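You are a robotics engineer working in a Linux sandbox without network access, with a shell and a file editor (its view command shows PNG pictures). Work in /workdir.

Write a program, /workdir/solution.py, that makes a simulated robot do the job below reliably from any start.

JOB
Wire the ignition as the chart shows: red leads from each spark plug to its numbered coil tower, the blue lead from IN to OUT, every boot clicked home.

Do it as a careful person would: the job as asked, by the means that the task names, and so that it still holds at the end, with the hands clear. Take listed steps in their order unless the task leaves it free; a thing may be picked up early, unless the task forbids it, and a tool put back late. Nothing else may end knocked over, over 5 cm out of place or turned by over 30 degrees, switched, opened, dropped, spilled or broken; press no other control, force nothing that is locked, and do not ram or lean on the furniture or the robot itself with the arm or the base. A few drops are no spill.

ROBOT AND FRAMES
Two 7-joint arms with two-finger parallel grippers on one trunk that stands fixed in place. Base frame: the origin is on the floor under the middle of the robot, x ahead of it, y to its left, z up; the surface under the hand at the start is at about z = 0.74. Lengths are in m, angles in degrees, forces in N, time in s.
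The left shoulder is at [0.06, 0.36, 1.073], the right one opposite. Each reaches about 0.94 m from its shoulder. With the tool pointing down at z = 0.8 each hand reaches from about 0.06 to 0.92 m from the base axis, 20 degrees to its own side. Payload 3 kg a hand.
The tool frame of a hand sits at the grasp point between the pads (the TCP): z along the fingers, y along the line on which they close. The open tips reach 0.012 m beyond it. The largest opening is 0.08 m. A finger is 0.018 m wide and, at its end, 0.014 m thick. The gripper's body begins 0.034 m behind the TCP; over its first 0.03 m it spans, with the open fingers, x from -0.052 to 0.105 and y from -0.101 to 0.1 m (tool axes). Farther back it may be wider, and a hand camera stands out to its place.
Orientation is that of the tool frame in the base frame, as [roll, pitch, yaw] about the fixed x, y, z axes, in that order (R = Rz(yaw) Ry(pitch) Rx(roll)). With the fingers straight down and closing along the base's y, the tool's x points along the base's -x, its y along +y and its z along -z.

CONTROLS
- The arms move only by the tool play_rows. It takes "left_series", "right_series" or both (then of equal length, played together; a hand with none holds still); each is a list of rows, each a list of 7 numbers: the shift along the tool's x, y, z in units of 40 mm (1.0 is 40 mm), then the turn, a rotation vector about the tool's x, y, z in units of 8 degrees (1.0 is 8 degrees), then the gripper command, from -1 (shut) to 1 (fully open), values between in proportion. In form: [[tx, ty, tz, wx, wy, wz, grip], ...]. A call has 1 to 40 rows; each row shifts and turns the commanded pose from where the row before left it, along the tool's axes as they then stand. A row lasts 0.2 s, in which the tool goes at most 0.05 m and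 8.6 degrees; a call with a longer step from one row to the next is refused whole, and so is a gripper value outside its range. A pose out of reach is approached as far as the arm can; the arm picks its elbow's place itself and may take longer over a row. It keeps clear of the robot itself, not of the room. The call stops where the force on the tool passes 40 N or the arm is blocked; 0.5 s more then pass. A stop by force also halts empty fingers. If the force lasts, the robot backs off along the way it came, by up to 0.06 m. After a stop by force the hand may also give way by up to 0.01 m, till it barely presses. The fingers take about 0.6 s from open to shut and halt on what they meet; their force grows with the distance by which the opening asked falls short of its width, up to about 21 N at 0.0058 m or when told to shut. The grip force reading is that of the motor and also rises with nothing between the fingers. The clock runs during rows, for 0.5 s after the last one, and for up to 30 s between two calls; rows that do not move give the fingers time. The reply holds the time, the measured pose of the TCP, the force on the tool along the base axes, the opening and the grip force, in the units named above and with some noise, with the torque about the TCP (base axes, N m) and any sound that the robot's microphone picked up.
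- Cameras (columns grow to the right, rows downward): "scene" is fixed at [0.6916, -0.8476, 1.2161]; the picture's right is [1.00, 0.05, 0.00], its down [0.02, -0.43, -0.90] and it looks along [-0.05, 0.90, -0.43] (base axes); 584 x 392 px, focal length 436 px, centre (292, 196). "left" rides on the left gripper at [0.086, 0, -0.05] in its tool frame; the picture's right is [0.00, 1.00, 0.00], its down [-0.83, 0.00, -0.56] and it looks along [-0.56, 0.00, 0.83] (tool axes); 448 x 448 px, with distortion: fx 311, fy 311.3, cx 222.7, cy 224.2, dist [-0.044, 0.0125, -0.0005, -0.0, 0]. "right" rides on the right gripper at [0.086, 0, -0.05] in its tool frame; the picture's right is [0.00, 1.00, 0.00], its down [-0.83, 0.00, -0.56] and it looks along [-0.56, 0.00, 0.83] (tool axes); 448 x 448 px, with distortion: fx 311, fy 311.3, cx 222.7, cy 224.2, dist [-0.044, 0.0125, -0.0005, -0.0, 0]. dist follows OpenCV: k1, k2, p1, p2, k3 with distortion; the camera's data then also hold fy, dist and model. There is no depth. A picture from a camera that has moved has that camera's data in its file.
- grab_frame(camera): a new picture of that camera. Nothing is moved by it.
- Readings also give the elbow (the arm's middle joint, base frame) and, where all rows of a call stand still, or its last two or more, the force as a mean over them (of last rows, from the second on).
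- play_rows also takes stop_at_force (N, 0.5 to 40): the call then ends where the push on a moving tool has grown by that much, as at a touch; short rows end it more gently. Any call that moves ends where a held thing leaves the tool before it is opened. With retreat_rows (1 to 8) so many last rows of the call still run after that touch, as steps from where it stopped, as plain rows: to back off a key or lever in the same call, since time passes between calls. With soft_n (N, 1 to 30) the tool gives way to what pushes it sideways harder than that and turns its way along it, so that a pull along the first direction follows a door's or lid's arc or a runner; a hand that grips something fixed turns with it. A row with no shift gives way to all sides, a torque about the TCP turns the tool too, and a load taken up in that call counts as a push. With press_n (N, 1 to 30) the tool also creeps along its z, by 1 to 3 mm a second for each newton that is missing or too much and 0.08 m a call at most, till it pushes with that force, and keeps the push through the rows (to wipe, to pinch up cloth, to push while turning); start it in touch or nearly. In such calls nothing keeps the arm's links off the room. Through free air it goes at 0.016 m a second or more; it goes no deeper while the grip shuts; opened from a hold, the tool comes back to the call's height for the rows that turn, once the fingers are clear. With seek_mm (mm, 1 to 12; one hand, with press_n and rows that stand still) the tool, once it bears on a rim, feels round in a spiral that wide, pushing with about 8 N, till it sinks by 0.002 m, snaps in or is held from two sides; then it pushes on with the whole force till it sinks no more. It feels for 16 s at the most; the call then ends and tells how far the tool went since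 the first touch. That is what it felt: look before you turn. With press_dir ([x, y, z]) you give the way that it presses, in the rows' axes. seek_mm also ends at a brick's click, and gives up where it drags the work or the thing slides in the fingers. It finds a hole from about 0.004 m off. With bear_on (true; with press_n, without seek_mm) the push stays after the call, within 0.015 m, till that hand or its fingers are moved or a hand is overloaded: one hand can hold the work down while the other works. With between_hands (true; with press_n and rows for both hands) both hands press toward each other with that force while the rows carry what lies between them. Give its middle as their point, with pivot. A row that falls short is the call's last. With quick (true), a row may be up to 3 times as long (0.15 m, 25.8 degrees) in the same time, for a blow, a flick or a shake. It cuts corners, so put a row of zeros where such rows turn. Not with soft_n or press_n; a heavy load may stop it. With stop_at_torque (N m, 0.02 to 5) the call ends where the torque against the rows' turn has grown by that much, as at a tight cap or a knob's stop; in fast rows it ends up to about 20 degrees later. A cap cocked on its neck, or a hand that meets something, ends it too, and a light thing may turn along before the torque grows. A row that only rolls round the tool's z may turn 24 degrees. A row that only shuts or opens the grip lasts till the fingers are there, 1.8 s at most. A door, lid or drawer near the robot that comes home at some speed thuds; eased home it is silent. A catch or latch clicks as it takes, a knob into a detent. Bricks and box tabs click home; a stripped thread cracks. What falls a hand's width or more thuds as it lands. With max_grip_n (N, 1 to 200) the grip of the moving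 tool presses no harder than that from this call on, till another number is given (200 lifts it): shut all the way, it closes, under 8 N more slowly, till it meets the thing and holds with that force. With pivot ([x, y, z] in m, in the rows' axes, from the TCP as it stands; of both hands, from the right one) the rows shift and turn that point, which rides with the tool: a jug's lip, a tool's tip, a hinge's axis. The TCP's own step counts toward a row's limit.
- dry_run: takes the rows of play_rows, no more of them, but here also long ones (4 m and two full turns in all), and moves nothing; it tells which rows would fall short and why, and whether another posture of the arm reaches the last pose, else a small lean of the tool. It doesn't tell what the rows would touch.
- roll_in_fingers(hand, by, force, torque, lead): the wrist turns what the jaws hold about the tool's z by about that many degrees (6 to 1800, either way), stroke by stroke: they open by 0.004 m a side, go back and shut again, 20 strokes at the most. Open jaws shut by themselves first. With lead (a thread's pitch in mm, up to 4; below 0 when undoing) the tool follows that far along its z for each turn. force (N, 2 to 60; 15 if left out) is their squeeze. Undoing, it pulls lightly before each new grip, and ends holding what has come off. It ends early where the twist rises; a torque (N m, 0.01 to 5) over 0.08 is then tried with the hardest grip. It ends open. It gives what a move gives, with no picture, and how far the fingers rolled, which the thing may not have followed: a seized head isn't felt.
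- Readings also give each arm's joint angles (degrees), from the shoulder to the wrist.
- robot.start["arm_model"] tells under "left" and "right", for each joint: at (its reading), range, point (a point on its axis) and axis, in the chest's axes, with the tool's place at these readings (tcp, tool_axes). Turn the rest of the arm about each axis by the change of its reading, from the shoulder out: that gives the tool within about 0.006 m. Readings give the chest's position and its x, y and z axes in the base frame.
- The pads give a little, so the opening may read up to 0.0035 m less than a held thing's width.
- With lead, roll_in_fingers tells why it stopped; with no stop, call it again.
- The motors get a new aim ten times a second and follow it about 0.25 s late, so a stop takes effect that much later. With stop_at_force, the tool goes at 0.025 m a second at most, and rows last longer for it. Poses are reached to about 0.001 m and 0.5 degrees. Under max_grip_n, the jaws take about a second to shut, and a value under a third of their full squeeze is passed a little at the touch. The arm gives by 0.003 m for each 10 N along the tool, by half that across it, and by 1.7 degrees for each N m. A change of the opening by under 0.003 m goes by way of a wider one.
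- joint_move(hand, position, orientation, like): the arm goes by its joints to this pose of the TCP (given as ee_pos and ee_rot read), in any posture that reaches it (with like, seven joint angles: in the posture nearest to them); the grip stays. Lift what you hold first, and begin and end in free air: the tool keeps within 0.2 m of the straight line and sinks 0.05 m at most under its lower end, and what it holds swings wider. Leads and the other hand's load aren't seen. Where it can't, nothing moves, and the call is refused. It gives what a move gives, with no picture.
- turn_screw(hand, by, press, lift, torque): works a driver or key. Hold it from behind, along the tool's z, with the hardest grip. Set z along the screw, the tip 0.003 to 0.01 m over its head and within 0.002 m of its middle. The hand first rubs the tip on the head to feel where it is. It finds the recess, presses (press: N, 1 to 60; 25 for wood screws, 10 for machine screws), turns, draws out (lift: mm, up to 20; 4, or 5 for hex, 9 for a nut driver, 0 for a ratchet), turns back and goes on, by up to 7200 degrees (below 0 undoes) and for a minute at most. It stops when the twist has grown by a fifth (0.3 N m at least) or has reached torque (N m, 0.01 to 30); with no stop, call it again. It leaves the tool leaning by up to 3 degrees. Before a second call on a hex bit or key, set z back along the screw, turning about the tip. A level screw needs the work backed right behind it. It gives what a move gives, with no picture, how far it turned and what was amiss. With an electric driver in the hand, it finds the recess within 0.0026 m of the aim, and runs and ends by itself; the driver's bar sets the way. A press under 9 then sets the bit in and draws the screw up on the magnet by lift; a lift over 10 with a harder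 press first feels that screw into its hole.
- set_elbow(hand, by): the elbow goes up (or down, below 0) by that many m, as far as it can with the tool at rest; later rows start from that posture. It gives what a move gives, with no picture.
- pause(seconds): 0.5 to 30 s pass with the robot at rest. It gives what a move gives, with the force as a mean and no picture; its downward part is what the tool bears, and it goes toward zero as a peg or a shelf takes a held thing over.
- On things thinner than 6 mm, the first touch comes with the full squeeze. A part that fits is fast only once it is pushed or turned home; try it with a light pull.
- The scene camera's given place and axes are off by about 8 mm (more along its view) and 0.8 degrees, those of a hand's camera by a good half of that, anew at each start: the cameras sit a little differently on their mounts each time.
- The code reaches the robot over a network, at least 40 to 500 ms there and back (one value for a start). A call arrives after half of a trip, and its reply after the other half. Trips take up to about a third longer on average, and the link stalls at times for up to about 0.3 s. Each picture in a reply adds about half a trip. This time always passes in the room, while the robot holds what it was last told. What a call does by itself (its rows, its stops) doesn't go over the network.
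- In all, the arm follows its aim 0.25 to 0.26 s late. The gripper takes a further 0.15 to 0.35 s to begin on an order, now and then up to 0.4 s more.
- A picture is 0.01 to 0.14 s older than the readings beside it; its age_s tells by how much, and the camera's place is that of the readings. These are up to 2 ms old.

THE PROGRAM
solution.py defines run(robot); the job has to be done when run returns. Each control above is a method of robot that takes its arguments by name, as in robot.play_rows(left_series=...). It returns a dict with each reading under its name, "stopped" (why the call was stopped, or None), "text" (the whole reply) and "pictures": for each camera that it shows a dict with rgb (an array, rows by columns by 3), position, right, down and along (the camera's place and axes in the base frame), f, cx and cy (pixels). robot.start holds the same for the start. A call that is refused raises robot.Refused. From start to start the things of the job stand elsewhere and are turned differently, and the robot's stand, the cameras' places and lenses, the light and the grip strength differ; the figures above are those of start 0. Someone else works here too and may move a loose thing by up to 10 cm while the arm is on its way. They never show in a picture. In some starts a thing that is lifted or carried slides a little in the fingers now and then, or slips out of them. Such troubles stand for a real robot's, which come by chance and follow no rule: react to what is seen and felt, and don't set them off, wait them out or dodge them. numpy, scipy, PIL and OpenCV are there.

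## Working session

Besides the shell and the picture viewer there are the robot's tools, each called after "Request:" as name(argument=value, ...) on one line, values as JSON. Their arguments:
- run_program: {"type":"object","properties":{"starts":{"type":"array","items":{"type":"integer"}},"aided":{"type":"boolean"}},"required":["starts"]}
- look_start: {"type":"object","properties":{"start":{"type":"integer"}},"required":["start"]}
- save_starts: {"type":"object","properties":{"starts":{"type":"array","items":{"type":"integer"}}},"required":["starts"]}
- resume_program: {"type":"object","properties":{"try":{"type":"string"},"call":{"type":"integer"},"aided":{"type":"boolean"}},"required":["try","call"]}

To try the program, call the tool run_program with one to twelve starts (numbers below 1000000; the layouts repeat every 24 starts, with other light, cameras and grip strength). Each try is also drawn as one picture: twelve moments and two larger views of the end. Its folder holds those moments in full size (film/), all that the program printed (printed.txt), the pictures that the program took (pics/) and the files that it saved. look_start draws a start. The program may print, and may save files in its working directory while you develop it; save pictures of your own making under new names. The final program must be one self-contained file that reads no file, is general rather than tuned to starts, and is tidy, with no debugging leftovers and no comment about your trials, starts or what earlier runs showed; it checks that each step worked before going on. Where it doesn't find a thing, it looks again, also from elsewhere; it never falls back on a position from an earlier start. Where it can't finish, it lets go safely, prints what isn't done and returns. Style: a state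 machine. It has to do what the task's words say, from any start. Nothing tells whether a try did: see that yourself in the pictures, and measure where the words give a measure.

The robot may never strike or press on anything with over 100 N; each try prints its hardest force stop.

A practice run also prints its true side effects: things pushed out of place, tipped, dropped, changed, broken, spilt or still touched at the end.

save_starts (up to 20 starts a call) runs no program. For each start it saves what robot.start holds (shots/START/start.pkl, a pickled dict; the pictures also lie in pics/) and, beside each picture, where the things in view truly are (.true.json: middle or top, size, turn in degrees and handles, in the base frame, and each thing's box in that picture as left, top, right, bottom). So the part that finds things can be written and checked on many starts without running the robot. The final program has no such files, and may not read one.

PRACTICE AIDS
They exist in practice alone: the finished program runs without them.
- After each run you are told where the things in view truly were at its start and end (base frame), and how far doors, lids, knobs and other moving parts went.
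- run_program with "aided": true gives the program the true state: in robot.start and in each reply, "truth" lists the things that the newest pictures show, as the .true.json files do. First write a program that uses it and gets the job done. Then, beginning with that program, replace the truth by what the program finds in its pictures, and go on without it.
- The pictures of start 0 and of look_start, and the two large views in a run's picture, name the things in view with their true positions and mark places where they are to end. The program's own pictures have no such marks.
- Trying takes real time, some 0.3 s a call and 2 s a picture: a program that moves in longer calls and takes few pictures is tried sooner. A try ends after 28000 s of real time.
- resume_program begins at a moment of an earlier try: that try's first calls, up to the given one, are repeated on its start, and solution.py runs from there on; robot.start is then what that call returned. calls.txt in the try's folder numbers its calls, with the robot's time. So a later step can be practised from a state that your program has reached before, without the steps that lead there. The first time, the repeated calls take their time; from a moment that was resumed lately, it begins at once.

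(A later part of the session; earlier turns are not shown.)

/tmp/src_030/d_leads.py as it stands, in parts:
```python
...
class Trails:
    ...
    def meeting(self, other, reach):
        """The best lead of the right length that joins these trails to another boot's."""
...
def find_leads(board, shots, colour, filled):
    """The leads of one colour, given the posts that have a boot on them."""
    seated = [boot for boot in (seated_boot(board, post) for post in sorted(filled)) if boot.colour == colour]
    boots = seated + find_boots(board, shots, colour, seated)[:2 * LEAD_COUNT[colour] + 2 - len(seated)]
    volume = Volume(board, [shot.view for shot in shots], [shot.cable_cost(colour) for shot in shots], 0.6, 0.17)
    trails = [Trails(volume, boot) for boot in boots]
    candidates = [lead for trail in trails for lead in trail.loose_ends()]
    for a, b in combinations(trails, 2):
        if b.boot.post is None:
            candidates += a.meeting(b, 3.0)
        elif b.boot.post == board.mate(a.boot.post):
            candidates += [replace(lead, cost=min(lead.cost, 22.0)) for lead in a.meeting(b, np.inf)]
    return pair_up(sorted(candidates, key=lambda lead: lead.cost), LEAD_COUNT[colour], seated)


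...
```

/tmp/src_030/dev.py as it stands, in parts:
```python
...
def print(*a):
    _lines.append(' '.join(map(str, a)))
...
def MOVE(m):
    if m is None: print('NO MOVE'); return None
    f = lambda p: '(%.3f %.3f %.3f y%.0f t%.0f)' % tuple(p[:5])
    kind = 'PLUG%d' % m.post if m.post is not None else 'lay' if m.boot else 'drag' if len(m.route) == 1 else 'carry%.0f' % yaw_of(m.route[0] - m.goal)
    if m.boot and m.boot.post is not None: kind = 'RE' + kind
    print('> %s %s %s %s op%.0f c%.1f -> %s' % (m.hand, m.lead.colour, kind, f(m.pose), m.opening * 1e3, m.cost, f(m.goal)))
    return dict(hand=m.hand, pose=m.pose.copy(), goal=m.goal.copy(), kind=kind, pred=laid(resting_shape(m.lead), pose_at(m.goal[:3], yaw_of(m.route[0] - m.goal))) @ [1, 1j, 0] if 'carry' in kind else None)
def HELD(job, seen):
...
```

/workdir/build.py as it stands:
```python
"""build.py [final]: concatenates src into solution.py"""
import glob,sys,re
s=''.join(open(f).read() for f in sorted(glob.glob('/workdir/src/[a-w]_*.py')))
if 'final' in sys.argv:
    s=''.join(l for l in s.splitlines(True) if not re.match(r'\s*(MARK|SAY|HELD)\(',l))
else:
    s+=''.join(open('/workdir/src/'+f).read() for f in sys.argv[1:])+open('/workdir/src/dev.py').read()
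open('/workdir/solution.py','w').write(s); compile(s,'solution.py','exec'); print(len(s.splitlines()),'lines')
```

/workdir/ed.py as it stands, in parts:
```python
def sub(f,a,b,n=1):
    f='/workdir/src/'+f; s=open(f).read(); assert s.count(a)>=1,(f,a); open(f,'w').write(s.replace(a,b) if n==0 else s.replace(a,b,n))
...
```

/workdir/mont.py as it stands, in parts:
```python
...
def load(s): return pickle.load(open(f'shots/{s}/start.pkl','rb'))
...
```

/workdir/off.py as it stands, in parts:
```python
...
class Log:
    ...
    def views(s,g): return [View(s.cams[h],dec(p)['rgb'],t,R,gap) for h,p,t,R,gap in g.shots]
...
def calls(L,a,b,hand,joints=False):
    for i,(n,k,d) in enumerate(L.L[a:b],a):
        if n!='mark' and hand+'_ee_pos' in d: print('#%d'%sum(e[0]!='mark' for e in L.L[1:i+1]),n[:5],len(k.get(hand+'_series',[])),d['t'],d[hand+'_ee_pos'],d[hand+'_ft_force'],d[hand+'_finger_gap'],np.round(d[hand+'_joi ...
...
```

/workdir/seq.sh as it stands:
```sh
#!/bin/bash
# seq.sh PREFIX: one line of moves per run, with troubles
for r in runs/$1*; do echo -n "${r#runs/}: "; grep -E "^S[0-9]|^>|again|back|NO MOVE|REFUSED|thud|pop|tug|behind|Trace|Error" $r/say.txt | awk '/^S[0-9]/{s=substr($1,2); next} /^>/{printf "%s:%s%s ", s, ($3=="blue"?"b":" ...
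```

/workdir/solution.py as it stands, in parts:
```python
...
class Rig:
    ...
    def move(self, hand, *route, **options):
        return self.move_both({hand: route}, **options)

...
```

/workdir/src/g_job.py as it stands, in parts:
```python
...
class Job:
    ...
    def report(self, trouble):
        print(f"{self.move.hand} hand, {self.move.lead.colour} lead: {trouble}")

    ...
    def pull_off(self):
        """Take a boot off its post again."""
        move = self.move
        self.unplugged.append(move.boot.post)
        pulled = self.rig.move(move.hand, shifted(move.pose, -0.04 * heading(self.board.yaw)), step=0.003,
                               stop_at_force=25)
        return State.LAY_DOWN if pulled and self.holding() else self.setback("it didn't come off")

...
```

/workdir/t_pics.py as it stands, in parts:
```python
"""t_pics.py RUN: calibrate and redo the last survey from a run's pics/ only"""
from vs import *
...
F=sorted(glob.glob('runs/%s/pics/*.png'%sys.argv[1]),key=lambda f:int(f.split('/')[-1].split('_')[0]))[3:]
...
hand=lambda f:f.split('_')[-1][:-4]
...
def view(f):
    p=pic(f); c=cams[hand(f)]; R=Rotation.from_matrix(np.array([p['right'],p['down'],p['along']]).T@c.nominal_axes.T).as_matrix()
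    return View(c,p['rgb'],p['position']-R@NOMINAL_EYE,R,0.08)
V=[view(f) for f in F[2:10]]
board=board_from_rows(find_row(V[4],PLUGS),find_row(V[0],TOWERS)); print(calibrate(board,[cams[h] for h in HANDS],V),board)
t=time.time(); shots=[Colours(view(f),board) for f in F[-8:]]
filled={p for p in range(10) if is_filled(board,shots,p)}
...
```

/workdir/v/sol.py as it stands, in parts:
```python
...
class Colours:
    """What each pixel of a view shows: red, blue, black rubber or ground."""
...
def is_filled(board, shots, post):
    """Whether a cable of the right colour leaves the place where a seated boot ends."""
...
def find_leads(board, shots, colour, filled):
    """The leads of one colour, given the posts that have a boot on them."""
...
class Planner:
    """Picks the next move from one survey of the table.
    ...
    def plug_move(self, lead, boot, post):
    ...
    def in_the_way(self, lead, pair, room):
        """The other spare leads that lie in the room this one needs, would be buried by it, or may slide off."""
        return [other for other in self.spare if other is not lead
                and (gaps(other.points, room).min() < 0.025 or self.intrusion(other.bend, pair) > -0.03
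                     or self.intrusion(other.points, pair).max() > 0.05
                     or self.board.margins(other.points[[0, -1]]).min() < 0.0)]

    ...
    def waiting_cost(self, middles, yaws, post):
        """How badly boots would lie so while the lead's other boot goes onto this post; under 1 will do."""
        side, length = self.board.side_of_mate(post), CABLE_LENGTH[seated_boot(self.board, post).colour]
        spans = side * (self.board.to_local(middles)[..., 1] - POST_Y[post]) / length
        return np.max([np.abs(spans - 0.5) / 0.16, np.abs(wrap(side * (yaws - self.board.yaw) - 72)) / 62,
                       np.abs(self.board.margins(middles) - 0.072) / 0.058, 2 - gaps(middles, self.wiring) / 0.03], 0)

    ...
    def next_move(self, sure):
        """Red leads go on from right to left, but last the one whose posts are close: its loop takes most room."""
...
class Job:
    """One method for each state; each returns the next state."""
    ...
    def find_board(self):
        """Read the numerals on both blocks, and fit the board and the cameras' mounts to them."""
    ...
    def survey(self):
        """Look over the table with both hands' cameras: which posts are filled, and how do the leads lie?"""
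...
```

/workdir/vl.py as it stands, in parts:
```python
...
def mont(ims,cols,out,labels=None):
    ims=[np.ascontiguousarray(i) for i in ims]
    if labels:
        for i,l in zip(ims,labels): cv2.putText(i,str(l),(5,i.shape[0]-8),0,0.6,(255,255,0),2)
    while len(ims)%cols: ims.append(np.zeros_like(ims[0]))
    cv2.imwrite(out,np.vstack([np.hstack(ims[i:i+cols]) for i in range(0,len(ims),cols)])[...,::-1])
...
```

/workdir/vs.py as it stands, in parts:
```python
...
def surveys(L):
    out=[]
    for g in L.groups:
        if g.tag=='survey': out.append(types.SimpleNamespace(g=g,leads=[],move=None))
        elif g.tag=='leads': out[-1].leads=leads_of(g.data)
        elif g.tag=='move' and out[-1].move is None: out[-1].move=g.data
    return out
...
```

View /workdir/v/a.png

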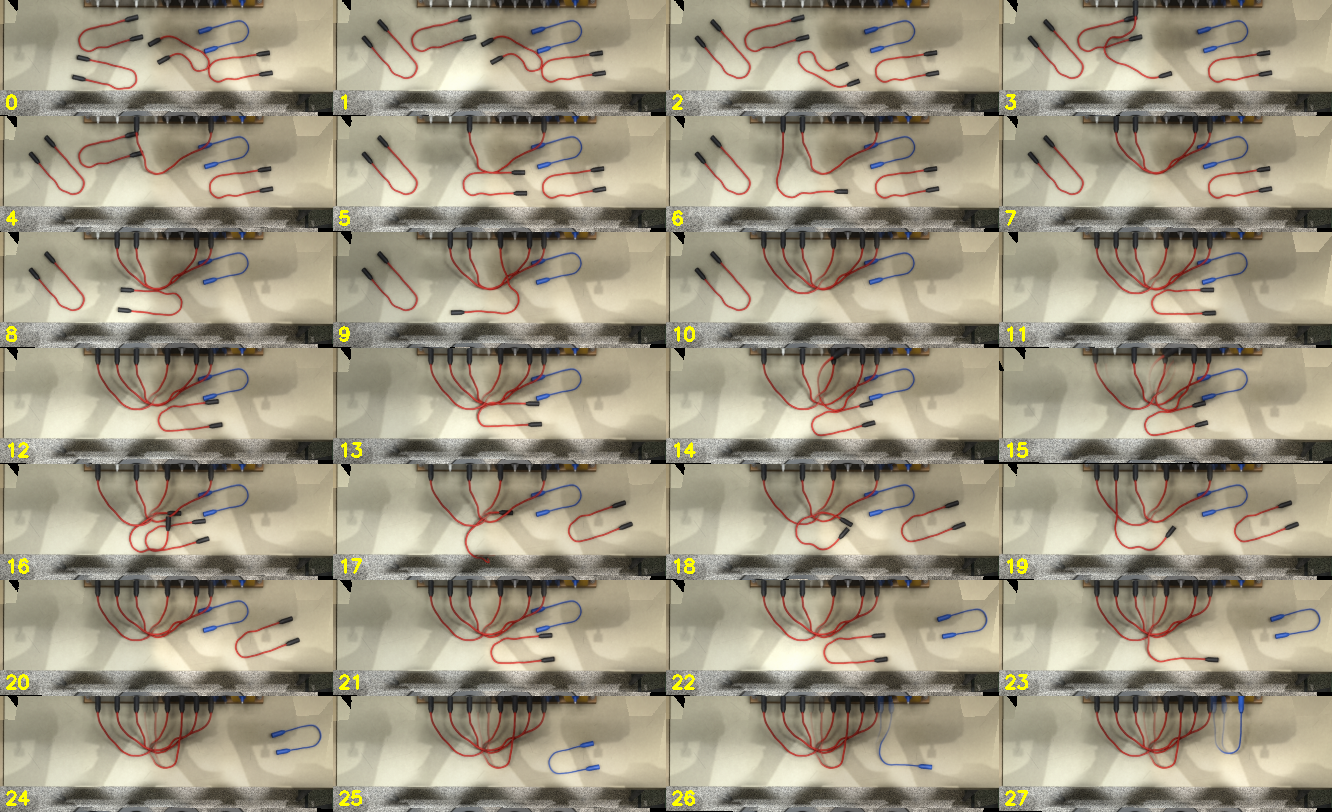

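```bash
cd /workdir && cat > t_pics3.py <<'E'
exec(open('t_pics.py').read().split('t=time.time()')[0].split('"""')[2])
P=[json.load(open(f[:-3]+'json')) for f in F]
C=[l.split() for l in open('runs/%s/calls.txt'%sys.argv[1]) if 'grab' in l]
i=10;S=[]
while i+8<=len(F):
    if [hand(f) for f in F[i:i+8]]==['left','right']*4 and all(abs(p['along'][1])<0.05 and p['position'][2]>1.0 for p in P[i:i+8]): S.append(i); i+=8
    else: i+=1
n=int(sys.argv[2]); print([(k,C[s+7][0]) for k,s in enumerate(S)][n-3:n+3])
ims=[]
for k in [S[n]+6]+list(range(S[n]+8,S[n+1]))+[S[n+1]+j for j in (2,6)]:
    im=cv2.resize(cv2.imread(F[k]),None,fx=.75,fy=.75); cv2.putText(im,F[k].split('/')[-1]+' #'+C[k][0],(3,14),0,0.5,(0,255,255),1); ims.append(im[...,::-1])
mont(ims,4,'v/a.png')
print(' | '.join(l.strip() for l in open('runs/%s/calls.txt'%sys.argv[1]).readlines()[int(C[S[n]+7][0]):int(C[S[n+1]][0])]))
E
python t_pics3.py 030_start2421 13
```

```text
True Board(x=np.float64(0.8251771806971048), y=np.float64(0.25577593207264915), yaw=np.float64(-0.29722737801745214), tower_of=(4, 6, 7, 5))
[(10, '337'), (11, '368'), (12, '398'), (13, '428'), (14, '453'), (15, '465')]
429 992.3 s joint_move | 430 994.5 s joint_move | 431 996.0 s play_rows | 432 1000.6 s play_rows | 433 1001.8 s play_rows | 434 1005.6 s play_rows | 435 1009.0 s play_rows | 436 1011.2 s play_rows | 437 1013.4 s play_rows | 438 1014.8 s play_rows | 439 1016.4 s play_rows | 440 1017.9 s play_rows | 441 1020.3 s joint_move | 442 1021.7 s play_rows | 443 1021.8 s grab_frame
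```

```bash
cd /workdir && cat > src/x_look.py <<'E'

def run(robot):
    job = Job(robot); job.find_board()
    for k in range(3): job.survey()
E
python build.py x_look.py
```

```text
1721 lines
```

Request:
resume_program(try="030_start2421", call=428, aided=true)

```text
start 2421: the program ran to its end; ended at 1052 s after 56 calls; force stops 0; side effects: none; picture: runs/032_start2421/film.png
truly, at the start (base frame, m): red lead middle [0.578, 0.208, 0.744]; black lead boot middle [0.571, 0.332, 0.749], turned -13.0 degrees; black lead boot middle [0.641, 0.316, 0.749], turned -13.0 degrees; red lead middle [0.661, -0.06, 0.745]; black lead boot middle [0.638, 0.027, 0.749], turned 29.0 degrees; black lead boot middle [0.701, 0.061, 0.749], turned 28.0 degrees; red lead middle [0.606, -0.215, 0.744]; black lead boot middle [0.588, -0.339, 0.749], turned -171.0 degrees; black lead boot middle [0.659, -0.328, 0.749], turned -172.0 degrees; red lead middle [0.719, 0.253, 0.744]; black lead boot middle [0.713, 0.128, 0.749], turned -166.0 degrees; black lead boot middle [0.783, 0.146, 0.749], turned -166.0 degrees; blue lead middle [0.737, -0.22, 0.744]; blue lead boot middle [0.675, -0.141, 0.749], turned 17.0 degrees; blue lead boot middle [0.744, -0.12, 0.749], turned 17.0 degrees
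truly, at the end (base frame, m): red lead middle [0.61, 0.015, 0.751]; black lead boot middle [0.652, -0.099, 0.751], turned 179.0 degrees; black lead boot middle [0.578, -0.108, 0.749], turned -177.0 degrees; red lead middle [0.698, 0.015, 0.77]; black lead boot middle [0.788, 0.136, 0.795], turned -90.0 degrees; black lead boot middle [0.788, -0.129, 0.795], turned -90.0 degrees; red lead middle [0.686, 0.131, 0.777]; black lead boot middle [0.788, 0.006, 0.795], turned -90.0 degrees; black lead boot middle [0.788, 0.256, 0.795], turned -90.0 degrees; red lead middle [0.695, 0.057, 0.774]; black lead boot middle [0.788, -0.084, 0.795], turned -90.0 degrees; black lead boot middle [0.788, 0.196, 0.795], turned -90.0 degrees; blue lead middle [0.736, -0.219, 0.744]; blue lead boot middle [0.677, -0.137, 0.749], turned 16.0 degrees; blue lead boot middle [0.744, -0.12, 0.749], turned 17.0 degrees
S2 t=1051 #56 r[P1,P6]c11 r[P2,P7]c12 r[0.99,0.92]c13 r[P0,P4]c15 b[1.01,0.76]c15 real 75 cpu 39
```

```bash
cd /workdir && cat runs/032_start2421/say.txt; cat > t_pair.py <<'E'
from vs import *
exec(open('src/dev.py').read().split('def MOVE')[1].split('def HELD')[0].join(['def MOVE','']))
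L=Log(sys.argv[1]); S=surveys(L); real=sol.pair_up
nm=lambda l:'[%s]%.1f'%(','.join('P%d'%e.post if e.post is not None else '%.3f/%.2f'%(e.middle[0],e.score) for e in l.ends),l.cost)
def spy(c,n,s): print('  cand',[nm(l) for l in c[:8]]); return real(c,n,s)
sol.pair_up=spy
for s in S:
    shots=[Colours(v,L.board) for v in L.views(s.g)]
    filled={p for p in range(10) if is_filled(L.board,shots,p)}
    leads=find_leads(L.board,shots,'red',filled)+s.leads[-1:]; print([nm(l) for l in leads])
    P=Planner(L.board,leads,[],[]); MOVE(P.next_move(False))
    for l in P.spare[:-1]:
        w,b=sorted(l.ends,key=lambda e:e.middle[0]); m=P.plug_move(l,b,3); pair=(3,5)
        print('  yaw',l.yaw,'wait',P.waiting_cost(w.middle,w.yaw,3),'plug',m and m.cost,b.middle,b.yaw,b.pitch,'block',[o.colour for o in P.in_the_way(l,pair,l.points)])
E
python t_pair.py 032_start2421
```

```text
  heard []
S0 t=1018 #32 r[P1,P6]c11 r[P2,P7]c12 r[P0,0.95]c14 r[P4,0.99]c15 b[1.00,0.76]c15
  heard []
S1 t=1034 #44 r[P1,P6]c10 r[P2,P7]c12 r[P0,0.92]c14 r[P4,0.97]c15 b[1.01,0.77]c15
  heard []
S2 t=1051 #56 r[P1,P6]c11 r[P2,P7]c12 r[0.99,0.92]c13 r[P0,P4]c15 b[1.01,0.76]c15
  cand ['[P1,P6]11.3', '[P2,P7]12.3', '[P0,0.652/0.95]13.2', '[0.578/0.99,0.652/0.95]13.5', '[P0,P4]14.5', '[P4,0.578/0.99]15.0', '[P2,0.578/0.99]17.3', '[P7,0.652/0.95]18.1']
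['[P1,P6]11.3', '[P2,P7]12.3', '[P0,0.652/0.95]13.2', '[P4,0.578/0.99]15.0', '[0.677/1.00,0.744/0.76]15.2']
> left red RElay (0.786 0.256 0.800 y0 t14) op30 c-0.3 -> (0.615 0.156 0.756 y-65 t14)
  cand ['[P1,P6]10.3', '[P2,P7]12.2', '[P0,0.652/0.92]13.4', '[0.578/0.98,0.652/0.92]13.4', '[P0,P4]15.1', '[P4,0.578/0.98]15.6', '[P7,0.652/0.92]16.9', '[P6,0.652/0.92]18.9']
['[P1,P6]10.3', '[P2,P7]12.2', '[P0,0.652/0.92]13.4', '[P4,0.578/0.98]15.6', '[0.677/1.01,0.744/0.77]14.6']
> left red RElay (0.786 0.256 0.800 y0 t14) op30 c-0.3 -> (0.615 0.156 0.756 y-65 t14)
  cand ['[P1,P6]10.9', '[P2,P7]12.8', '[P0,0.652/0.92]13.5', '[0.578/0.99,0.652/0.92]13.9', '[P0,P4]14.9', '[P4,0.578/0.99]15.3', '[P1,0.782/0.00]18.8', '[P2,0.578/0.99]18.8']
['[P1,P6]10.9', '[P2,P7]12.8', '[0.578/0.99,0.652/0.92]13.9', '[P0,P4]14.9', '[0.677/1.01,0.744/0.76]14.8']
> left red PLUG3 (0.652 -0.099 0.755 y-92 t8) op36 c3.9 -> (0.796 0.076 0.795 y0 t8)
  yaw -87.35910470255688 wait 0.3260132028645276 plug 3.896745204925537 [ 0.6519 -0.0984  0.7487] -91.51183447096 0.0 block []
```

```bash
cd /workdir && python - <<'E'
from ed import *
sub('d_leads.py','''            candidates += [replace(lead, cost=min(lead.cost, 22.0)) for lead in a.meeting(b, np.inf)]
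''','''            # Where cables touch, two courses can fit alike; the one that joins a pair of posts is the likelier.
            candidates += [replace(lead, cost=min(lead.cost, 22.0) - 8.0) for lead in a.meeting(b, np.inf)]
''')
sub('g_job.py','''        self.unplugged.append(move.boot.post)
''','''        self.report("taking a boot off its post, to begin this lead anew")
        self.unplugged.append(move.boot.post)
''')
E
grep -n "\.cost" src/e_plan.py src/g_job.py | grep -i "lead\.cost"; python t_pair.py 032_start2421 | grep -v cand; python build.py final;  awk 'length>120{print FILENAME": "FNR": "length}' solution.py; python build.py; rm -rf /tmp/src_033; cp -r src /tmp/src_033
```

```text
['[P1,P6]3.3', '[P2,P7]4.3', '[P0,P4]6.5', '[0.578/0.99,0.652/0.95]13.5', '[0.677/1.00,0.744/0.76]15.2']
> right red carry-85 (0.604 0.097 0.754 y5 t0) op20 c3.7 -> (0.590 0.046 0.754 y7 t0)
  yaw -86.98350102250905 wait 0.3261798230403394 plug None [ 0.6517 -0.098   0.7487] -91.33084749263298 0.0 block []
['[P1,P6]2.3', '[P2,P7]4.2', '[P0,P4]7.1', '[0.578/0.98,0.652/0.92]13.4', '[0.677/1.01,0.744/0.77]14.6']
> right red carry-85 (0.604 0.097 0.755 y8 t0) op20 c3.7 -> (0.590 0.046 0.754 y10 t0)
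  yaw -87.06546043656765 wait 0.3259545559106271 plug None [ 0.6518 -0.0983  0.7487] -91.24280435415665 0.0 block []
['[P1,P6]2.9', '[P2,P7]4.8', '[P0,P4]6.9', '[0.578/0.99,0.652/0.92]13.9', '[0.677/1.01,0.744/0.76]14.8']
> left red PLUG3 (0.652 -0.099 0.755 y-92 t8) op36 c3.9 -> (0.796 0.076 0.795 y0 t8)
  yaw -87.35910470255688 wait 0.3260132028645276 plug 3.896745204925537 [ 0.6519 -0.0984  0.7487] -91.51183447096 0.0 block []
1635 lines
1719 lines
```

Request:
run_program(starts=[4816,4820,4823,4821,4822,4808,4817,4810,4804,4815])

```text
start 4816: the program ran to its end; ended at 2196 s after 958 calls; force stops 0; side effects: none; picture: runs/033_start4816/film.png
truly, at the start (base frame, m): red lead middle [0.62, 0.147, 0.744]; black lead boot middle [0.582, 0.266, 0.749], turned 1.0 degrees; black lead boot middle [0.654, 0.267, 0.749], turned 1.0 degrees; red lead middle [0.732, -0.172, 0.753]; black lead boot middle [0.651, -0.079, 0.749], turned 24.0 degrees; black lead boot middle [0.717, -0.05, 0.749], turned 24.0 degrees; red lead middle [0.618, -0.175, 0.744]; black lead boot middle [0.558, -0.285, 0.749], turned 168.0 degrees; black lead boot middle [0.628, -0.3, 0.749], turned 168.0 degrees; red lead middle [0.752, 0.272, 0.744]; black lead boot middle [0.696, 0.161, 0.749], turned 170.0 degrees; black lead boot middle [0.767, 0.148, 0.749], turned 170.0 degrees; blue lead middle [0.697, -0.325, 0.744]; blue lead boot middle [0.699, -0.225, 0.749], turned -22.0 degrees; blue lead boot middle [0.766, -0.252, 0.749], turned -22.0 degrees
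truly, at the end (base frame, m): red lead middle [0.691, -0.047, 0.775]; black lead boot middle [0.788, 0.086, 0.795], turned -90.0 degrees; black lead boot middle [0.788, -0.179, 0.795], turned -90.0 degrees; red lead middle [0.693, 0.005, 0.779]; black lead boot middle [0.788, 0.146, 0.795], turned -90.0 degrees; black lead boot middle [0.788, -0.134, 0.795], turned -90.0 degrees; red lead middle [0.671, -0.03, 0.782]; black lead boot middle [0.788, -0.089, 0.795], turned -90.0 degrees; black lead boot middle [0.788, 0.026, 0.795], turned -90.0 degrees; red lead middle [0.686, 0.08, 0.778]; black lead boot middle [0.788, -0.044, 0.795], turned -90.0 degrees; black lead boot middle [0.788, 0.206, 0.795], turned -90.0 degrees; blue lead middle [0.697, -0.262, 0.771]; blue lead boot middle [0.788, -0.224, 0.795], turned -90.0 degrees; blue lead boot middle [0.786, -0.309, 0.792], turned -88.0 degrees
END filled [0, 1, 2, 3, 4, 5, 6, 7, 8, 9] clicked [0, 1, 2, 3, 4, 5, 6, 7, 8] moves 30 real 2862 cpu 446

start 4820: the program ran to its end; ended at 1244 s after 495 calls; force stops 0; side effects: none; picture: runs/033_start4820/film.png
truly, at the start (base frame, m): red lead middle [0.549, 0.269, 0.744]; black lead boot middle [0.569, 0.392, 0.749], turned -26.0 degrees; black lead boot middle [0.633, 0.36, 0.749], turned -26.0 degrees; red lead middle [0.709, -0.009, 0.744]; black lead boot middle [0.649, 0.1, 0.749], turned 12.0 degrees; black lead boot middle [0.719, 0.116, 0.749], turned 12.0 degrees; red lead middle [0.667, -0.317, 0.746]; black lead boot middle [0.666, -0.441, 0.749], turned -165.0 degrees; black lead boot middle [0.727, -0.426, 0.749], turned -166.0 degrees; red lead middle [0.709, 0.389, 0.744]; black lead boot middle [0.687, 0.266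, 0.749], turned -173.0 degrees; black lead boot middle [0.758, 0.274, 0.749], turned -174.0 degrees; blue lead middle [0.71, -0.247, 0.744]; blue lead boot middle [0.706, -0.146, 0.749], turned -18.0 degrees; blue lead boot middle [0.774, -0.169, 0.749], turned -19.0 degrees
truly, at the end (base frame, m): red lead middle [0.694, 0.055, 0.777]; black lead boot middle [0.788, 0.196, 0.795], turned -90.0 degrees; black lead boot middle [0.788, -0.084, 0.795], turned -90.0 degrees; red lead middle [0.691, 0.003, 0.774]; black lead boot middle [0.788, 0.136, 0.795], turned -90.0 degrees; black lead boot middle [0.788, -0.129, 0.795], turned -90.0 degrees; red lead middle [0.671, 0.02, 0.779]; black lead boot middle [0.788, -0.039, 0.795], turned -90.0 degrees; black lead boot middle [0.788, 0.076, 0.795], turned -90.0 degrees; red lead middle [0.687, 0.13, 0.777]; black lead boot middle [0.788, 0.006, 0.795], turned -90.0 degrees; black lead boot middle [0.788, 0.256, 0.795], turned -90.0 degrees; blue lead middle [0.696, -0.215, 0.781]; blue lead boot middle [0.788, -0.174, 0.795], turned -90.0 degrees; blue lead boot middle [0.788, -0.259, 0.795], turned -90.0 degrees
END filled [0, 1, 2, 3, 4, 5, 6, 7, 8, 9] clicked [0, 1, 2, 3, 4, 5, 6, 7, 8, 9] moves 15 real 1541 cpu 235

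start 4823: the program ran to its end; ended at 1104 s after 501 calls; force stops 0; side effects: none; picture: runs/033_start4823/film.png
truly, at the start (base frame, m): red lead middle [0.649, 0.201, 0.744]; black lead boot middle [0.656, 0.325, 0.749], turned -20.0 degrees; black lead boot middle [0.723, 0.301, 0.749], turned -20.0 degrees; red lead middle [0.744, -0.07, 0.744]; black lead boot middle [0.654, 0.016, 0.749], turned 29.0 degrees; black lead boot middle [0.717, 0.051, 0.749], turned 29.0 degrees; red lead middle [0.574, -0.274, 0.744]; black lead boot middle [0.573, -0.398, 0.749], turned -163.0 degrees; black lead boot middle [0.642, -0.378, 0.749], turned -163.0 degrees; red lead middle [0.775, 0.269, 0.744]; black lead boot middle [0.718, 0.158, 0.749], turned 170.0 degrees; black lead boot middle [0.789, 0.145, 0.749], turned 170.0 degrees; blue lead middle [0.713, -0.376, 0.744]; blue lead boot middle [0.712, -0.276, 0.749], turned -20.0 degrees; blue lead boot middle [0.779, -0.301, 0.749], turned -20.0 degrees
truly, at the end (base frame, m): red lead middle [0.694, 0.005, 0.777]; black lead boot middle [0.788, 0.146, 0.795], turned -90.0 degrees; black lead boot middle [0.788, -0.134, 0.795], turned -90.0 degrees; red lead middle [0.691, -0.046, 0.774]; black lead boot middle [0.788, 0.086, 0.795], turned -90.0 degrees; black lead boot middle [0.788, -0.179, 0.795], turned -90.0 degrees; red lead middle [0.671, -0.03, 0.78]; black lead boot middle [0.788, -0.089, 0.795], turned -90.0 degrees; black lead boot middle [0.788, 0.026, 0.795], turned -90.0 degrees; red lead middle [0.686, 0.08, 0.777]; black lead boot middle [0.788, -0.044, 0.795], turned -90.0 degrees; black lead boot middle [0.788, 0.206, 0.795], turned -90.0 degrees; blue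 lead middle [0.696, -0.265, 0.78]; blue lead boot middle [0.788, -0.224, 0.795], turned -90.0 degrees; blue lead boot middle [0.788, -0.309, 0.795], turned -90.0 degrees
END filled [0, 1, 2, 3, 4, 5, 6, 7, 8, 9] clicked [0, 1, 2, 3, 4, 5, 6, 7, 8, 9] moves 15 real 1443 cpu 243

start 4821: the program ran to its end; ended at 1390 s after 586 calls; force stops 0; side effects: none; picture: runs/033_start4821/film.png
truly, at the start (base frame, m): red lead middle [0.578, 0.208, 0.744]; black lead boot middle [0.571, 0.332, 0.749], turned -13.0 degrees; black lead boot middle [0.641, 0.316, 0.749], turned -13.0 degrees; red lead middle [0.661, -0.06, 0.745]; black lead boot middle [0.638, 0.027, 0.749], turned 29.0 degrees; black lead boot middle [0.701, 0.061, 0.749], turned 28.0 degrees; red lead middle [0.606, -0.215, 0.744]; black lead boot middle [0.588, -0.339, 0.749], turned -171.0 degrees; black lead boot middle [0.659, -0.328, 0.749], turned -172.0 degrees; red lead middle [0.719, 0.253, 0.744]; black lead boot middle [0.713, 0.128, 0.749], turned -166.0 degrees; black lead boot middle [0.783, 0.146, 0.749], turned -166.0 degrees; blue lead middle [0.737, -0.22, 0.744]; blue lead boot middle [0.675, -0.141, 0.749], turned 17.0 degrees; blue lead boot middle [0.744, -0.12, 0.749], turned 17.0 degrees
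truly, at the end (base frame, m): red lead middle [0.687, 0.13, 0.778]; black lead boot middle [0.788, 0.256, 0.795], turned -90.0 degrees; black lead boot middle [0.788, 0.006, 0.795], turned -90.0 degrees; red lead middle [0.696, 0.015, 0.773]; black lead boot middle [0.788, 0.136, 0.795], turned -90.0 degrees; black lead boot middle [0.788, -0.129, 0.795], turned -90.0 degrees; red lead middle [0.671, 0.02, 0.779]; black lead boot middle [0.788, -0.039, 0.795], turned -90.0 degrees; black lead boot middle [0.788, 0.076, 0.795], turned -90.0 degrees; red lead middle [0.694, 0.058, 0.777]; black lead boot middle [0.788, -0.084, 0.795], turned -90.0 degrees; black lead boot middle [0.788, 0.196, 0.795], turned -90.0 degrees; blue lead middle [0.696, -0.215, 0.78]; blue lead boot middle [0.788, -0.174, 0.795], turned -90.0 degrees; blue lead boot middle [0.788, -0.259, 0.795], turned -90.0 degrees
END filled [0, 1, 2, 3, 4, 5, 6, 7, 8, 9] clicked [0, 1, 2, 3, 4, 5, 6, 7, 8, 9] moves 18 real 1728 cpu 285

start 4822: the program ran to its end; ended at 1230 s after 532 calls; force stops 0; side effects: none; picture: runs/033_start4822/film.png
truly, at the start (base frame, m): red lead middle [0.556, 0.201, 0.744]; black lead boot middle [0.586, 0.322, 0.749], turned -31.0 degrees; black lead boot middle [0.648, 0.286, 0.749], turned -31.0 degrees; red lead middle [0.666, -0.03, 0.744]; black lead boot middle [0.657, 0.094, 0.749], turned -13.0 degrees; black lead boot middle [0.727, 0.079, 0.749], turned -13.0 degrees; red lead middle [0.68, -0.292, 0.744]; black lead boot middle [0.62, -0.404, 0.749], turned 168.0 degrees; black lead boot middle [0.692, -0.413, 0.749], turned 166.0 degrees; red lead middle [0.784, 0.317, 0.744]; black lead boot middle [0.704, 0.224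, 0.749], turned 154.0 degrees; black lead boot middle [0.768, 0.192, 0.749], turned 154.0 degrees; blue lead middle [0.723, -0.355, 0.744]; blue lead boot middle [0.691, -0.265, 0.749], turned -6.0 degrees; blue lead boot middle [0.772, -0.272, 0.749], turned -11.0 degrees
truly, at the end (base frame, m): red lead middle [0.695, 0.055, 0.775]; black lead boot middle [0.788, 0.196, 0.795], turned -90.0 degrees; black lead boot middle [0.788, -0.084, 0.795], turned -90.0 degrees; red lead middle [0.692, 0.003, 0.772]; black lead boot middle [0.788, 0.136, 0.795], turned -90.0 degrees; black lead boot middle [0.788, -0.129, 0.795], turned -90.0 degrees; red lead middle [0.671, 0.021, 0.778]; black lead boot middle [0.788, -0.039, 0.795], turned -90.0 degrees; black lead boot middle [0.788, 0.076, 0.795], turned -90.0 degrees; red lead middle [0.686, 0.129, 0.778]; black lead boot middle [0.788, 0.006, 0.795], turned -90.0 degrees; black lead boot middle [0.788, 0.256, 0.795], turned -90.0 degrees; blue lead middle [0.702, -0.219, 0.783]; blue lead boot middle [0.788, -0.174, 0.795], turned -90.0 degrees; blue lead boot middle [0.788, -0.259, 0.795], turned -90.0 degrees
END filled [0, 1, 2, 3, 4, 5, 6, 7, 8, 9] clicked [0, 1, 2, 3, 4, 5, 6, 7, 8, 9] moves 16 real 1570 cpu 257

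start 4808: the program ran to its end; ended at 1667 s after 675 calls; force stops 0; side effects: none; picture: runs/033_start4808/film.png
truly, at the start (base frame, m): red lead middle [0.642, 0.257, 0.744]; black lead boot middle [0.586, 0.363, 0.749], turned 17.0 degrees; black lead boot middle [0.655, 0.385, 0.749], turned 17.0 degrees; red lead middle [0.677, -0.109, 0.751]; black lead boot middle [0.661, -0.034, 0.749], turned 34.0 degrees; black lead boot middle [0.721, 0.006, 0.749], turned 33.0 degrees; red lead middle [0.662, -0.206, 0.744]; black lead boot middle [0.576, -0.296, 0.749], turned 153.0 degrees; black lead boot middle [0.64, -0.329, 0.749], turned 153.0 degrees; red lead middle [0.717, 0.298, 0.744]; black lead boot middle [0.689, 0.177, 0.749], turned -176.0 degrees; black lead boot middle [0.761, 0.181, 0.749], turned -176.0 degrees; blue lead middle [0.694, -0.274, 0.744]; blue lead boot middle [0.679, -0.175, 0.749], turned -12.0 degrees; blue lead boot middle [0.749, -0.189, 0.749], turned -12.0 degrees
truly, at the end (base frame, m): red lead middle [0.695, 0.061, 0.776]; black lead boot middle [0.788, 0.196, 0.795], turned -90.0 degrees; black lead boot middle [0.788, -0.084, 0.795], turned -90.0 degrees; red lead middle [0.701, 0.017, 0.771]; black lead boot middle [0.788, 0.136, 0.795], turned -90.0 degrees; black lead boot middle [0.788, -0.129, 0.795], turned -90.0 degrees; red lead middle [0.671, 0.019, 0.779]; black lead boot middle [0.788, -0.039, 0.795], turned -90.0 degrees; black lead boot middle [0.788, 0.076, 0.795], turned -90.0 degrees; red lead middle [0.687, 0.13, 0.776]; black lead boot middle [0.788, 0.006, 0.795], turned -90.0 degrees; black lead boot middle [0.788, 0.256, 0.795], turned -90.0 degrees; blue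 lead middle [0.696, -0.215, 0.78]; blue lead boot middle [0.788, -0.174, 0.795], turned -90.0 degrees; blue lead boot middle [0.788, -0.259, 0.795], turned -90.0 degrees
END filled [0, 1, 2, 3, 4, 5, 6, 7, 8, 9] clicked [0, 1, 2, 3, 4, 5, 6, 7, 8, 9] moves 21 real 1989 cpu 339

start 4817: the program ran to its end; ended at 1540 s after 678 calls; force stops 0; side effects: none; picture: runs/033_start4817/film.png
truly, at the start (base frame, m): red lead middle [0.675, 0.182, 0.744]; black lead boot middle [0.587, 0.271, 0.749], turned 28.0 degrees; black lead boot middle [0.651, 0.304, 0.749], turned 28.0 degrees; red lead middle [0.685, -0.097, 0.744]; black lead boot middle [0.658, -0.002, 0.749], turned 24.0 degrees; black lead boot middle [0.724, 0.027, 0.749], turned 23.0 degrees; red lead middle [0.586, -0.194, 0.744]; black lead boot middle [0.551, -0.313, 0.749], turned -179.0 degrees; black lead boot middle [0.623, -0.313, 0.749], turned -179.0 degrees; red lead middle [0.657, 0.331, 0.744]; black lead boot middle [0.684, 0.209, 0.749], turned -150.0 degrees; black lead boot middle [0.747, 0.245, 0.749], turned -150.0 degrees; blue lead middle [0.753, -0.247, 0.744]; blue lead boot middle [0.714, -0.154, 0.749], turned 1.0 degrees; blue lead boot middle [0.786, -0.152, 0.749], turned 2.0 degrees
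truly, at the end (base frame, m): red lead middle [0.672, 0.02, 0.777]; black lead boot middle [0.788, 0.076, 0.795], turned -90.0 degrees; black lead boot middle [0.788, -0.039, 0.795], turned -90.0 degrees; red lead middle [0.699, 0.065, 0.774]; black lead boot middle [0.788, 0.196, 0.795], turned -90.0 degrees; black lead boot middle [0.788, -0.084, 0.795], turned -90.0 degrees; red lead middle [0.692, 0.004, 0.771]; black lead boot middle [0.788, -0.129, 0.795], turned -90.0 degrees; black lead boot middle [0.788, 0.136, 0.795], turned -90.0 degrees; red lead middle [0.687, 0.131, 0.776]; black lead boot middle [0.788, 0.006, 0.795], turned -90.0 degrees; black lead boot middle [0.788, 0.256, 0.795], turned -90.0 degrees; blue lead middle [0.696, -0.215, 0.78]; blue lead boot middle [0.788, -0.174, 0.795], turned -90.0 degrees; blue lead boot middle [0.788, -0.259, 0.795], turned -90.0 degrees
END filled [0, 1, 2, 3, 4, 5, 6, 7, 8, 9] clicked [0, 1, 2, 3, 4, 5, 6, 7, 8, 9] moves 21 real 1991 cpu 353

start 4810: the program ran to its end; ended at 1189 s after 530 calls; force stops 0; side effects: none; picture: runs/033_start4810/film.png
truly, at the start (base frame, m): red lead middle [0.608, 0.187, 0.744]; black lead boot middle [0.568, 0.304, 0.749], turned 0.0 degrees; black lead boot middle [0.64, 0.303, 0.749], turned 0.0 degrees; red lead middle [0.671, -0.028, 0.744]; black lead boot middle [0.57, 0.046, 0.749], turned 37.0 degrees; black lead boot middle [0.627, 0.089, 0.749], turned 37.0 degrees; red lead middle [0.66, -0.229, 0.744]; black lead boot middle [0.652, -0.331, 0.749], turned 169.0 degrees; black lead boot middle [0.722, -0.344, 0.749], turned 169.0 degrees; red lead middle [0.66, 0.339, 0.744]; black lead boot middle [0.613, 0.224, 0.749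], turned 174.0 degrees; black lead boot middle [0.684, 0.217, 0.749], turned 174.0 degrees; blue lead middle [0.682, -0.264, 0.751]; blue lead boot middle [0.678, -0.161, 0.749], turned -24.0 degrees; blue lead boot middle [0.744, -0.191, 0.749], turned -24.0 degrees
truly, at the end (base frame, m): red lead middle [0.673, 0.017, 0.781]; black lead boot middle [0.788, 0.076, 0.795], turned -90.0 degrees; black lead boot middle [0.788, -0.039, 0.795], turned -90.0 degrees; red lead middle [0.692, 0.004, 0.773]; black lead boot middle [0.788, 0.136, 0.795], turned -90.0 degrees; black lead boot middle [0.788, -0.129, 0.795], turned -90.0 degrees; red lead middle [0.69, 0.119, 0.78]; black lead boot middle [0.788, 0.006, 0.795], turned -90.0 degrees; black lead boot middle [0.788, 0.256, 0.795], turned -90.0 degrees; red lead middle [0.694, 0.055, 0.776]; black lead boot middle [0.788, -0.084, 0.795], turned -90.0 degrees; black lead boot middle [0.788, 0.196, 0.795], turned -90.0 degrees; blue lead middle [0.696, -0.225, 0.785]; blue lead boot middle [0.788, -0.174, 0.795], turned -90.0 degrees; blue lead boot middle [0.788, -0.259, 0.795], turned -90.0 degrees
END filled [0, 1, 2, 3, 4, 5, 6, 7, 8, 9] clicked [0, 1, 2, 3, 4, 5, 6, 7, 8, 9] moves 16 real 1525 cpu 263

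start 4804: the program ran to its end; ended at 1081 s after 500 calls; force stops 0; side effects: none; picture: runs/033_start4804/film.png
truly, at the start (base frame, m): red lead middle [0.645, 0.239, 0.744]; black lead boot middle [0.6, 0.327, 0.749], turned 35.0 degrees; black lead boot middle [0.659, 0.368, 0.749], turned 35.0 degrees; red lead middle [0.598, -0.035, 0.744]; black lead boot middle [0.612, 0.089, 0.749], turned -23.0 degrees; black lead boot middle [0.678, 0.061, 0.749], turned -23.0 degrees; red lead middle [0.655, -0.304, 0.745]; black lead boot middle [0.603, -0.404, 0.749], turned 155.0 degrees; black lead boot middle [0.668, -0.435, 0.749], turned 155.0 degrees; red lead middle [0.693, 0.306, 0.748]; black lead boot middle [0.611, 0.21, 0.749], turned 159.0 degrees; black lead boot middle [0.679, 0.184, 0.749], turned 159.0 degrees; blue lead middle [0.711, -0.347, 0.744]; blue lead boot middle [0.7, -0.247, 0.749], turned -14.0 degrees; blue lead boot middle [0.77, -0.265, 0.749], turned -14.0 degrees
truly, at the end (base frame, m): red lead middle [0.7, 0.066, 0.773]; black lead boot middle [0.788, 0.196, 0.795], turned -90.0 degrees; black lead boot middle [0.788, -0.084, 0.795], turned -90.0 degrees; red lead middle [0.693, 0.003, 0.77]; black lead boot middle [0.788, 0.136, 0.795], turned -90.0 degrees; black lead boot middle [0.788, -0.129, 0.795], turned -90.0 degrees; red lead middle [0.675, -0.002, 0.778]; black lead boot middle [0.788, -0.039, 0.795], turned -90.0 degrees; black lead boot middle [0.788, 0.076, 0.795], turned -90.0 degrees; red lead middle [0.687, 0.132, 0.777]; black lead boot middle [0.788, 0.006, 0.795], turned -90.0 degrees; black lead boot middle [0.788, 0.256, 0.795], turned -90.0 degrees; blue lead middle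 [0.696, -0.215, 0.78]; blue lead boot middle [0.788, -0.174, 0.795], turned -90.0 degrees; blue lead boot middle [0.788, -0.259, 0.795], turned -90.0 degrees
END filled [0, 1, 2, 3, 4, 5, 6, 7, 8, 9] clicked [0, 1, 2, 3, 4, 5, 6, 7, 8, 9] moves 15 real 1376 cpu 235

start 4815: the program ran to its end; ended at 1296 s after 557 calls; force stops 0; side effects: none; picture: runs/033_start4815/film.png
truly, at the start (base frame, m): red lead middle [0.63, 0.238, 0.744]; black lead boot middle [0.573, 0.353, 0.749], turned 10.0 degrees; black lead boot middle [0.657, 0.359, 0.749], turned 6.0 degrees; red lead middle [0.601, -0.131, 0.746]; black lead boot middle [0.596, -0.006, 0.749], turned -14.0 degrees; black lead boot middle [0.665, -0.024, 0.749], turned -14.0 degrees; red lead middle [0.617, -0.209, 0.746]; black lead boot middle [0.567, -0.324, 0.749], turned 174.0 degrees; black lead boot middle [0.639, -0.331, 0.749], turned 173.0 degrees; red lead middle [0.709, 0.26, 0.749]; black lead boot middle [0.792, 0.177, 0.766], turned -122.0 degrees; black lead boot middle [0.785, 0.176, 0.749], turned -153.0 degrees; blue lead middle [0.698, -0.354, 0.744]; blue lead boot middle [0.723, -0.256, 0.749], turned -35.0 degrees; blue lead boot middle [0.781, -0.298, 0.749], turned -35.0 degrees
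truly, at the end (base frame, m): red lead middle [0.687, 0.08, 0.777]; black lead boot middle [0.788, 0.206, 0.795], turned -90.0 degrees; black lead boot middle [0.788, -0.044, 0.795], turned -90.0 degrees; red lead middle [0.694, 0.005, 0.777]; black lead boot middle [0.788, 0.146, 0.795], turned -90.0 degrees; black lead boot middle [0.788, -0.134, 0.795], turned -90.0 degrees; red lead middle [0.691, -0.046, 0.773]; black lead boot middle [0.788, -0.179, 0.795], turned -90.0 degrees; black lead boot middle [0.788, 0.086, 0.795], turned -90.0 degrees; red lead middle [0.671, -0.03, 0.779]; black lead boot middle [0.788, -0.089, 0.795], turned -90.0 degrees; black lead boot middle [0.788, 0.026, 0.795], turned -90.0 degrees; blue lead middle [0.696, -0.265, 0.78]; blue lead boot middle [0.788, -0.224, 0.795], turned -90.0 degrees; blue lead boot middle [0.788, -0.309, 0.795], turned -90.0 degrees
END filled [0, 1, 2, 3, 4, 5, 6, 7, 8, 9] clicked [0, 1, 2, 3, 4, 5, 6, 7, 8, 9] moves 17 real 1613 cpu 280
```

```bash
cd /workdir && ./seq.sh 033
```

```text
033_start4804: 0:P7 1:P2 2:c90 3:P6 4:P1 5:c85 6:P4 7:P0 8:c-90 9:c-90 10:P3 11:P5 12:bc-80 13:bP8 14:bP9 
033_start4808: 0:drag 1:c80 2:c-15 3:c80 4:c45 5:P7 6:P2 7:c-85 8:c-90 9:P1 10:P6 11:c85 12:P4 13:P0 14:drag 15:c-85 16:P3 17:P5 18:bc-80 19:bP8 20:bP9 
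033_start4810: 0:c-45 1:c-85 2:P2 3:P7 4:c90 5:P6 6:P1 7:c80 8:P4 9:P0 10:c-90 11:P3 12:P5 13:bc-80 14:bP8 15:bP9 
033_start4815: 0:c-30 1:c-85 2:P2 3:P7 4:c90 5:P6 6:P1 7:c90 8:c-15 9:P4 10:P0 11:c-90 12:P3 13:P5 14:bc-80 15:bP8 16:bP9 
033_start4816: 0:c-45 1:c75 2:c80 3:P7 4:P2 5:c90 6:P6 7:P1 8:c85 9:P4 10:P0 11:c-90 12:P3 13:P5 14:bc-80 15:bP8 <it slipped out> 16:bP8 17:bP9 <no click> 18:bREP9 <no click> 19:bREP9 <no click> 20:bREP9 <no click> 21:bREP9 <no click> 22:bREP9 <no click> 23:bREP9 <no click> 24:bREP9 <no click> 25:bREP9 <no click> 26:bREP9 <no click> 27:bREP9 <no click> 28:bREP9 <no click> 29:bREP9 <no click> 
033_start4817: 0:c45 1:c-0 2:c-85 3:P2 4:P7 5:c90 6:P6 7:P1 8:c85 9:c85 10:P4 11:P0 12:c-90 13:c-85 14:c-85 15:c-90 16:P3 17:P5 18:bc-80 19:bP8 20:bP9 
033_start4820: 0:c80 1:P7 2:P2 3:c90 4:P6 5:P1 6:c85 7:P4 8:P0 9:c-90 10:P3 11:P5 12:bc-80 13:bP8 14:bP9 
033_start4821: 0:c45 1:c45 2:c-90 3:P2 4:P7 5:c-90 6:P1 7:P6 8:c85 9:P4 10:P0 11:c-85 12:c-85 13:P3 14:P5 15:bc-80 16:bP8 17:bP9 
033_start4822: 0:c-90 1:c80 2:P7 3:P2 4:c90 5:P6 6:P1 7:c85 8:P4 9:P0 10:c-90 11:P3 12:P5 13:bc-80 14:bP8 15:bP9 
033_start4823: 0:c-85 1:P2 2:P7 3:c90 4:P6 5:P1 6:c85 7:P4 8:P0 9:c-85 10:P3 11:P5 12:bc-80 13:bP8 14:bP9 
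```

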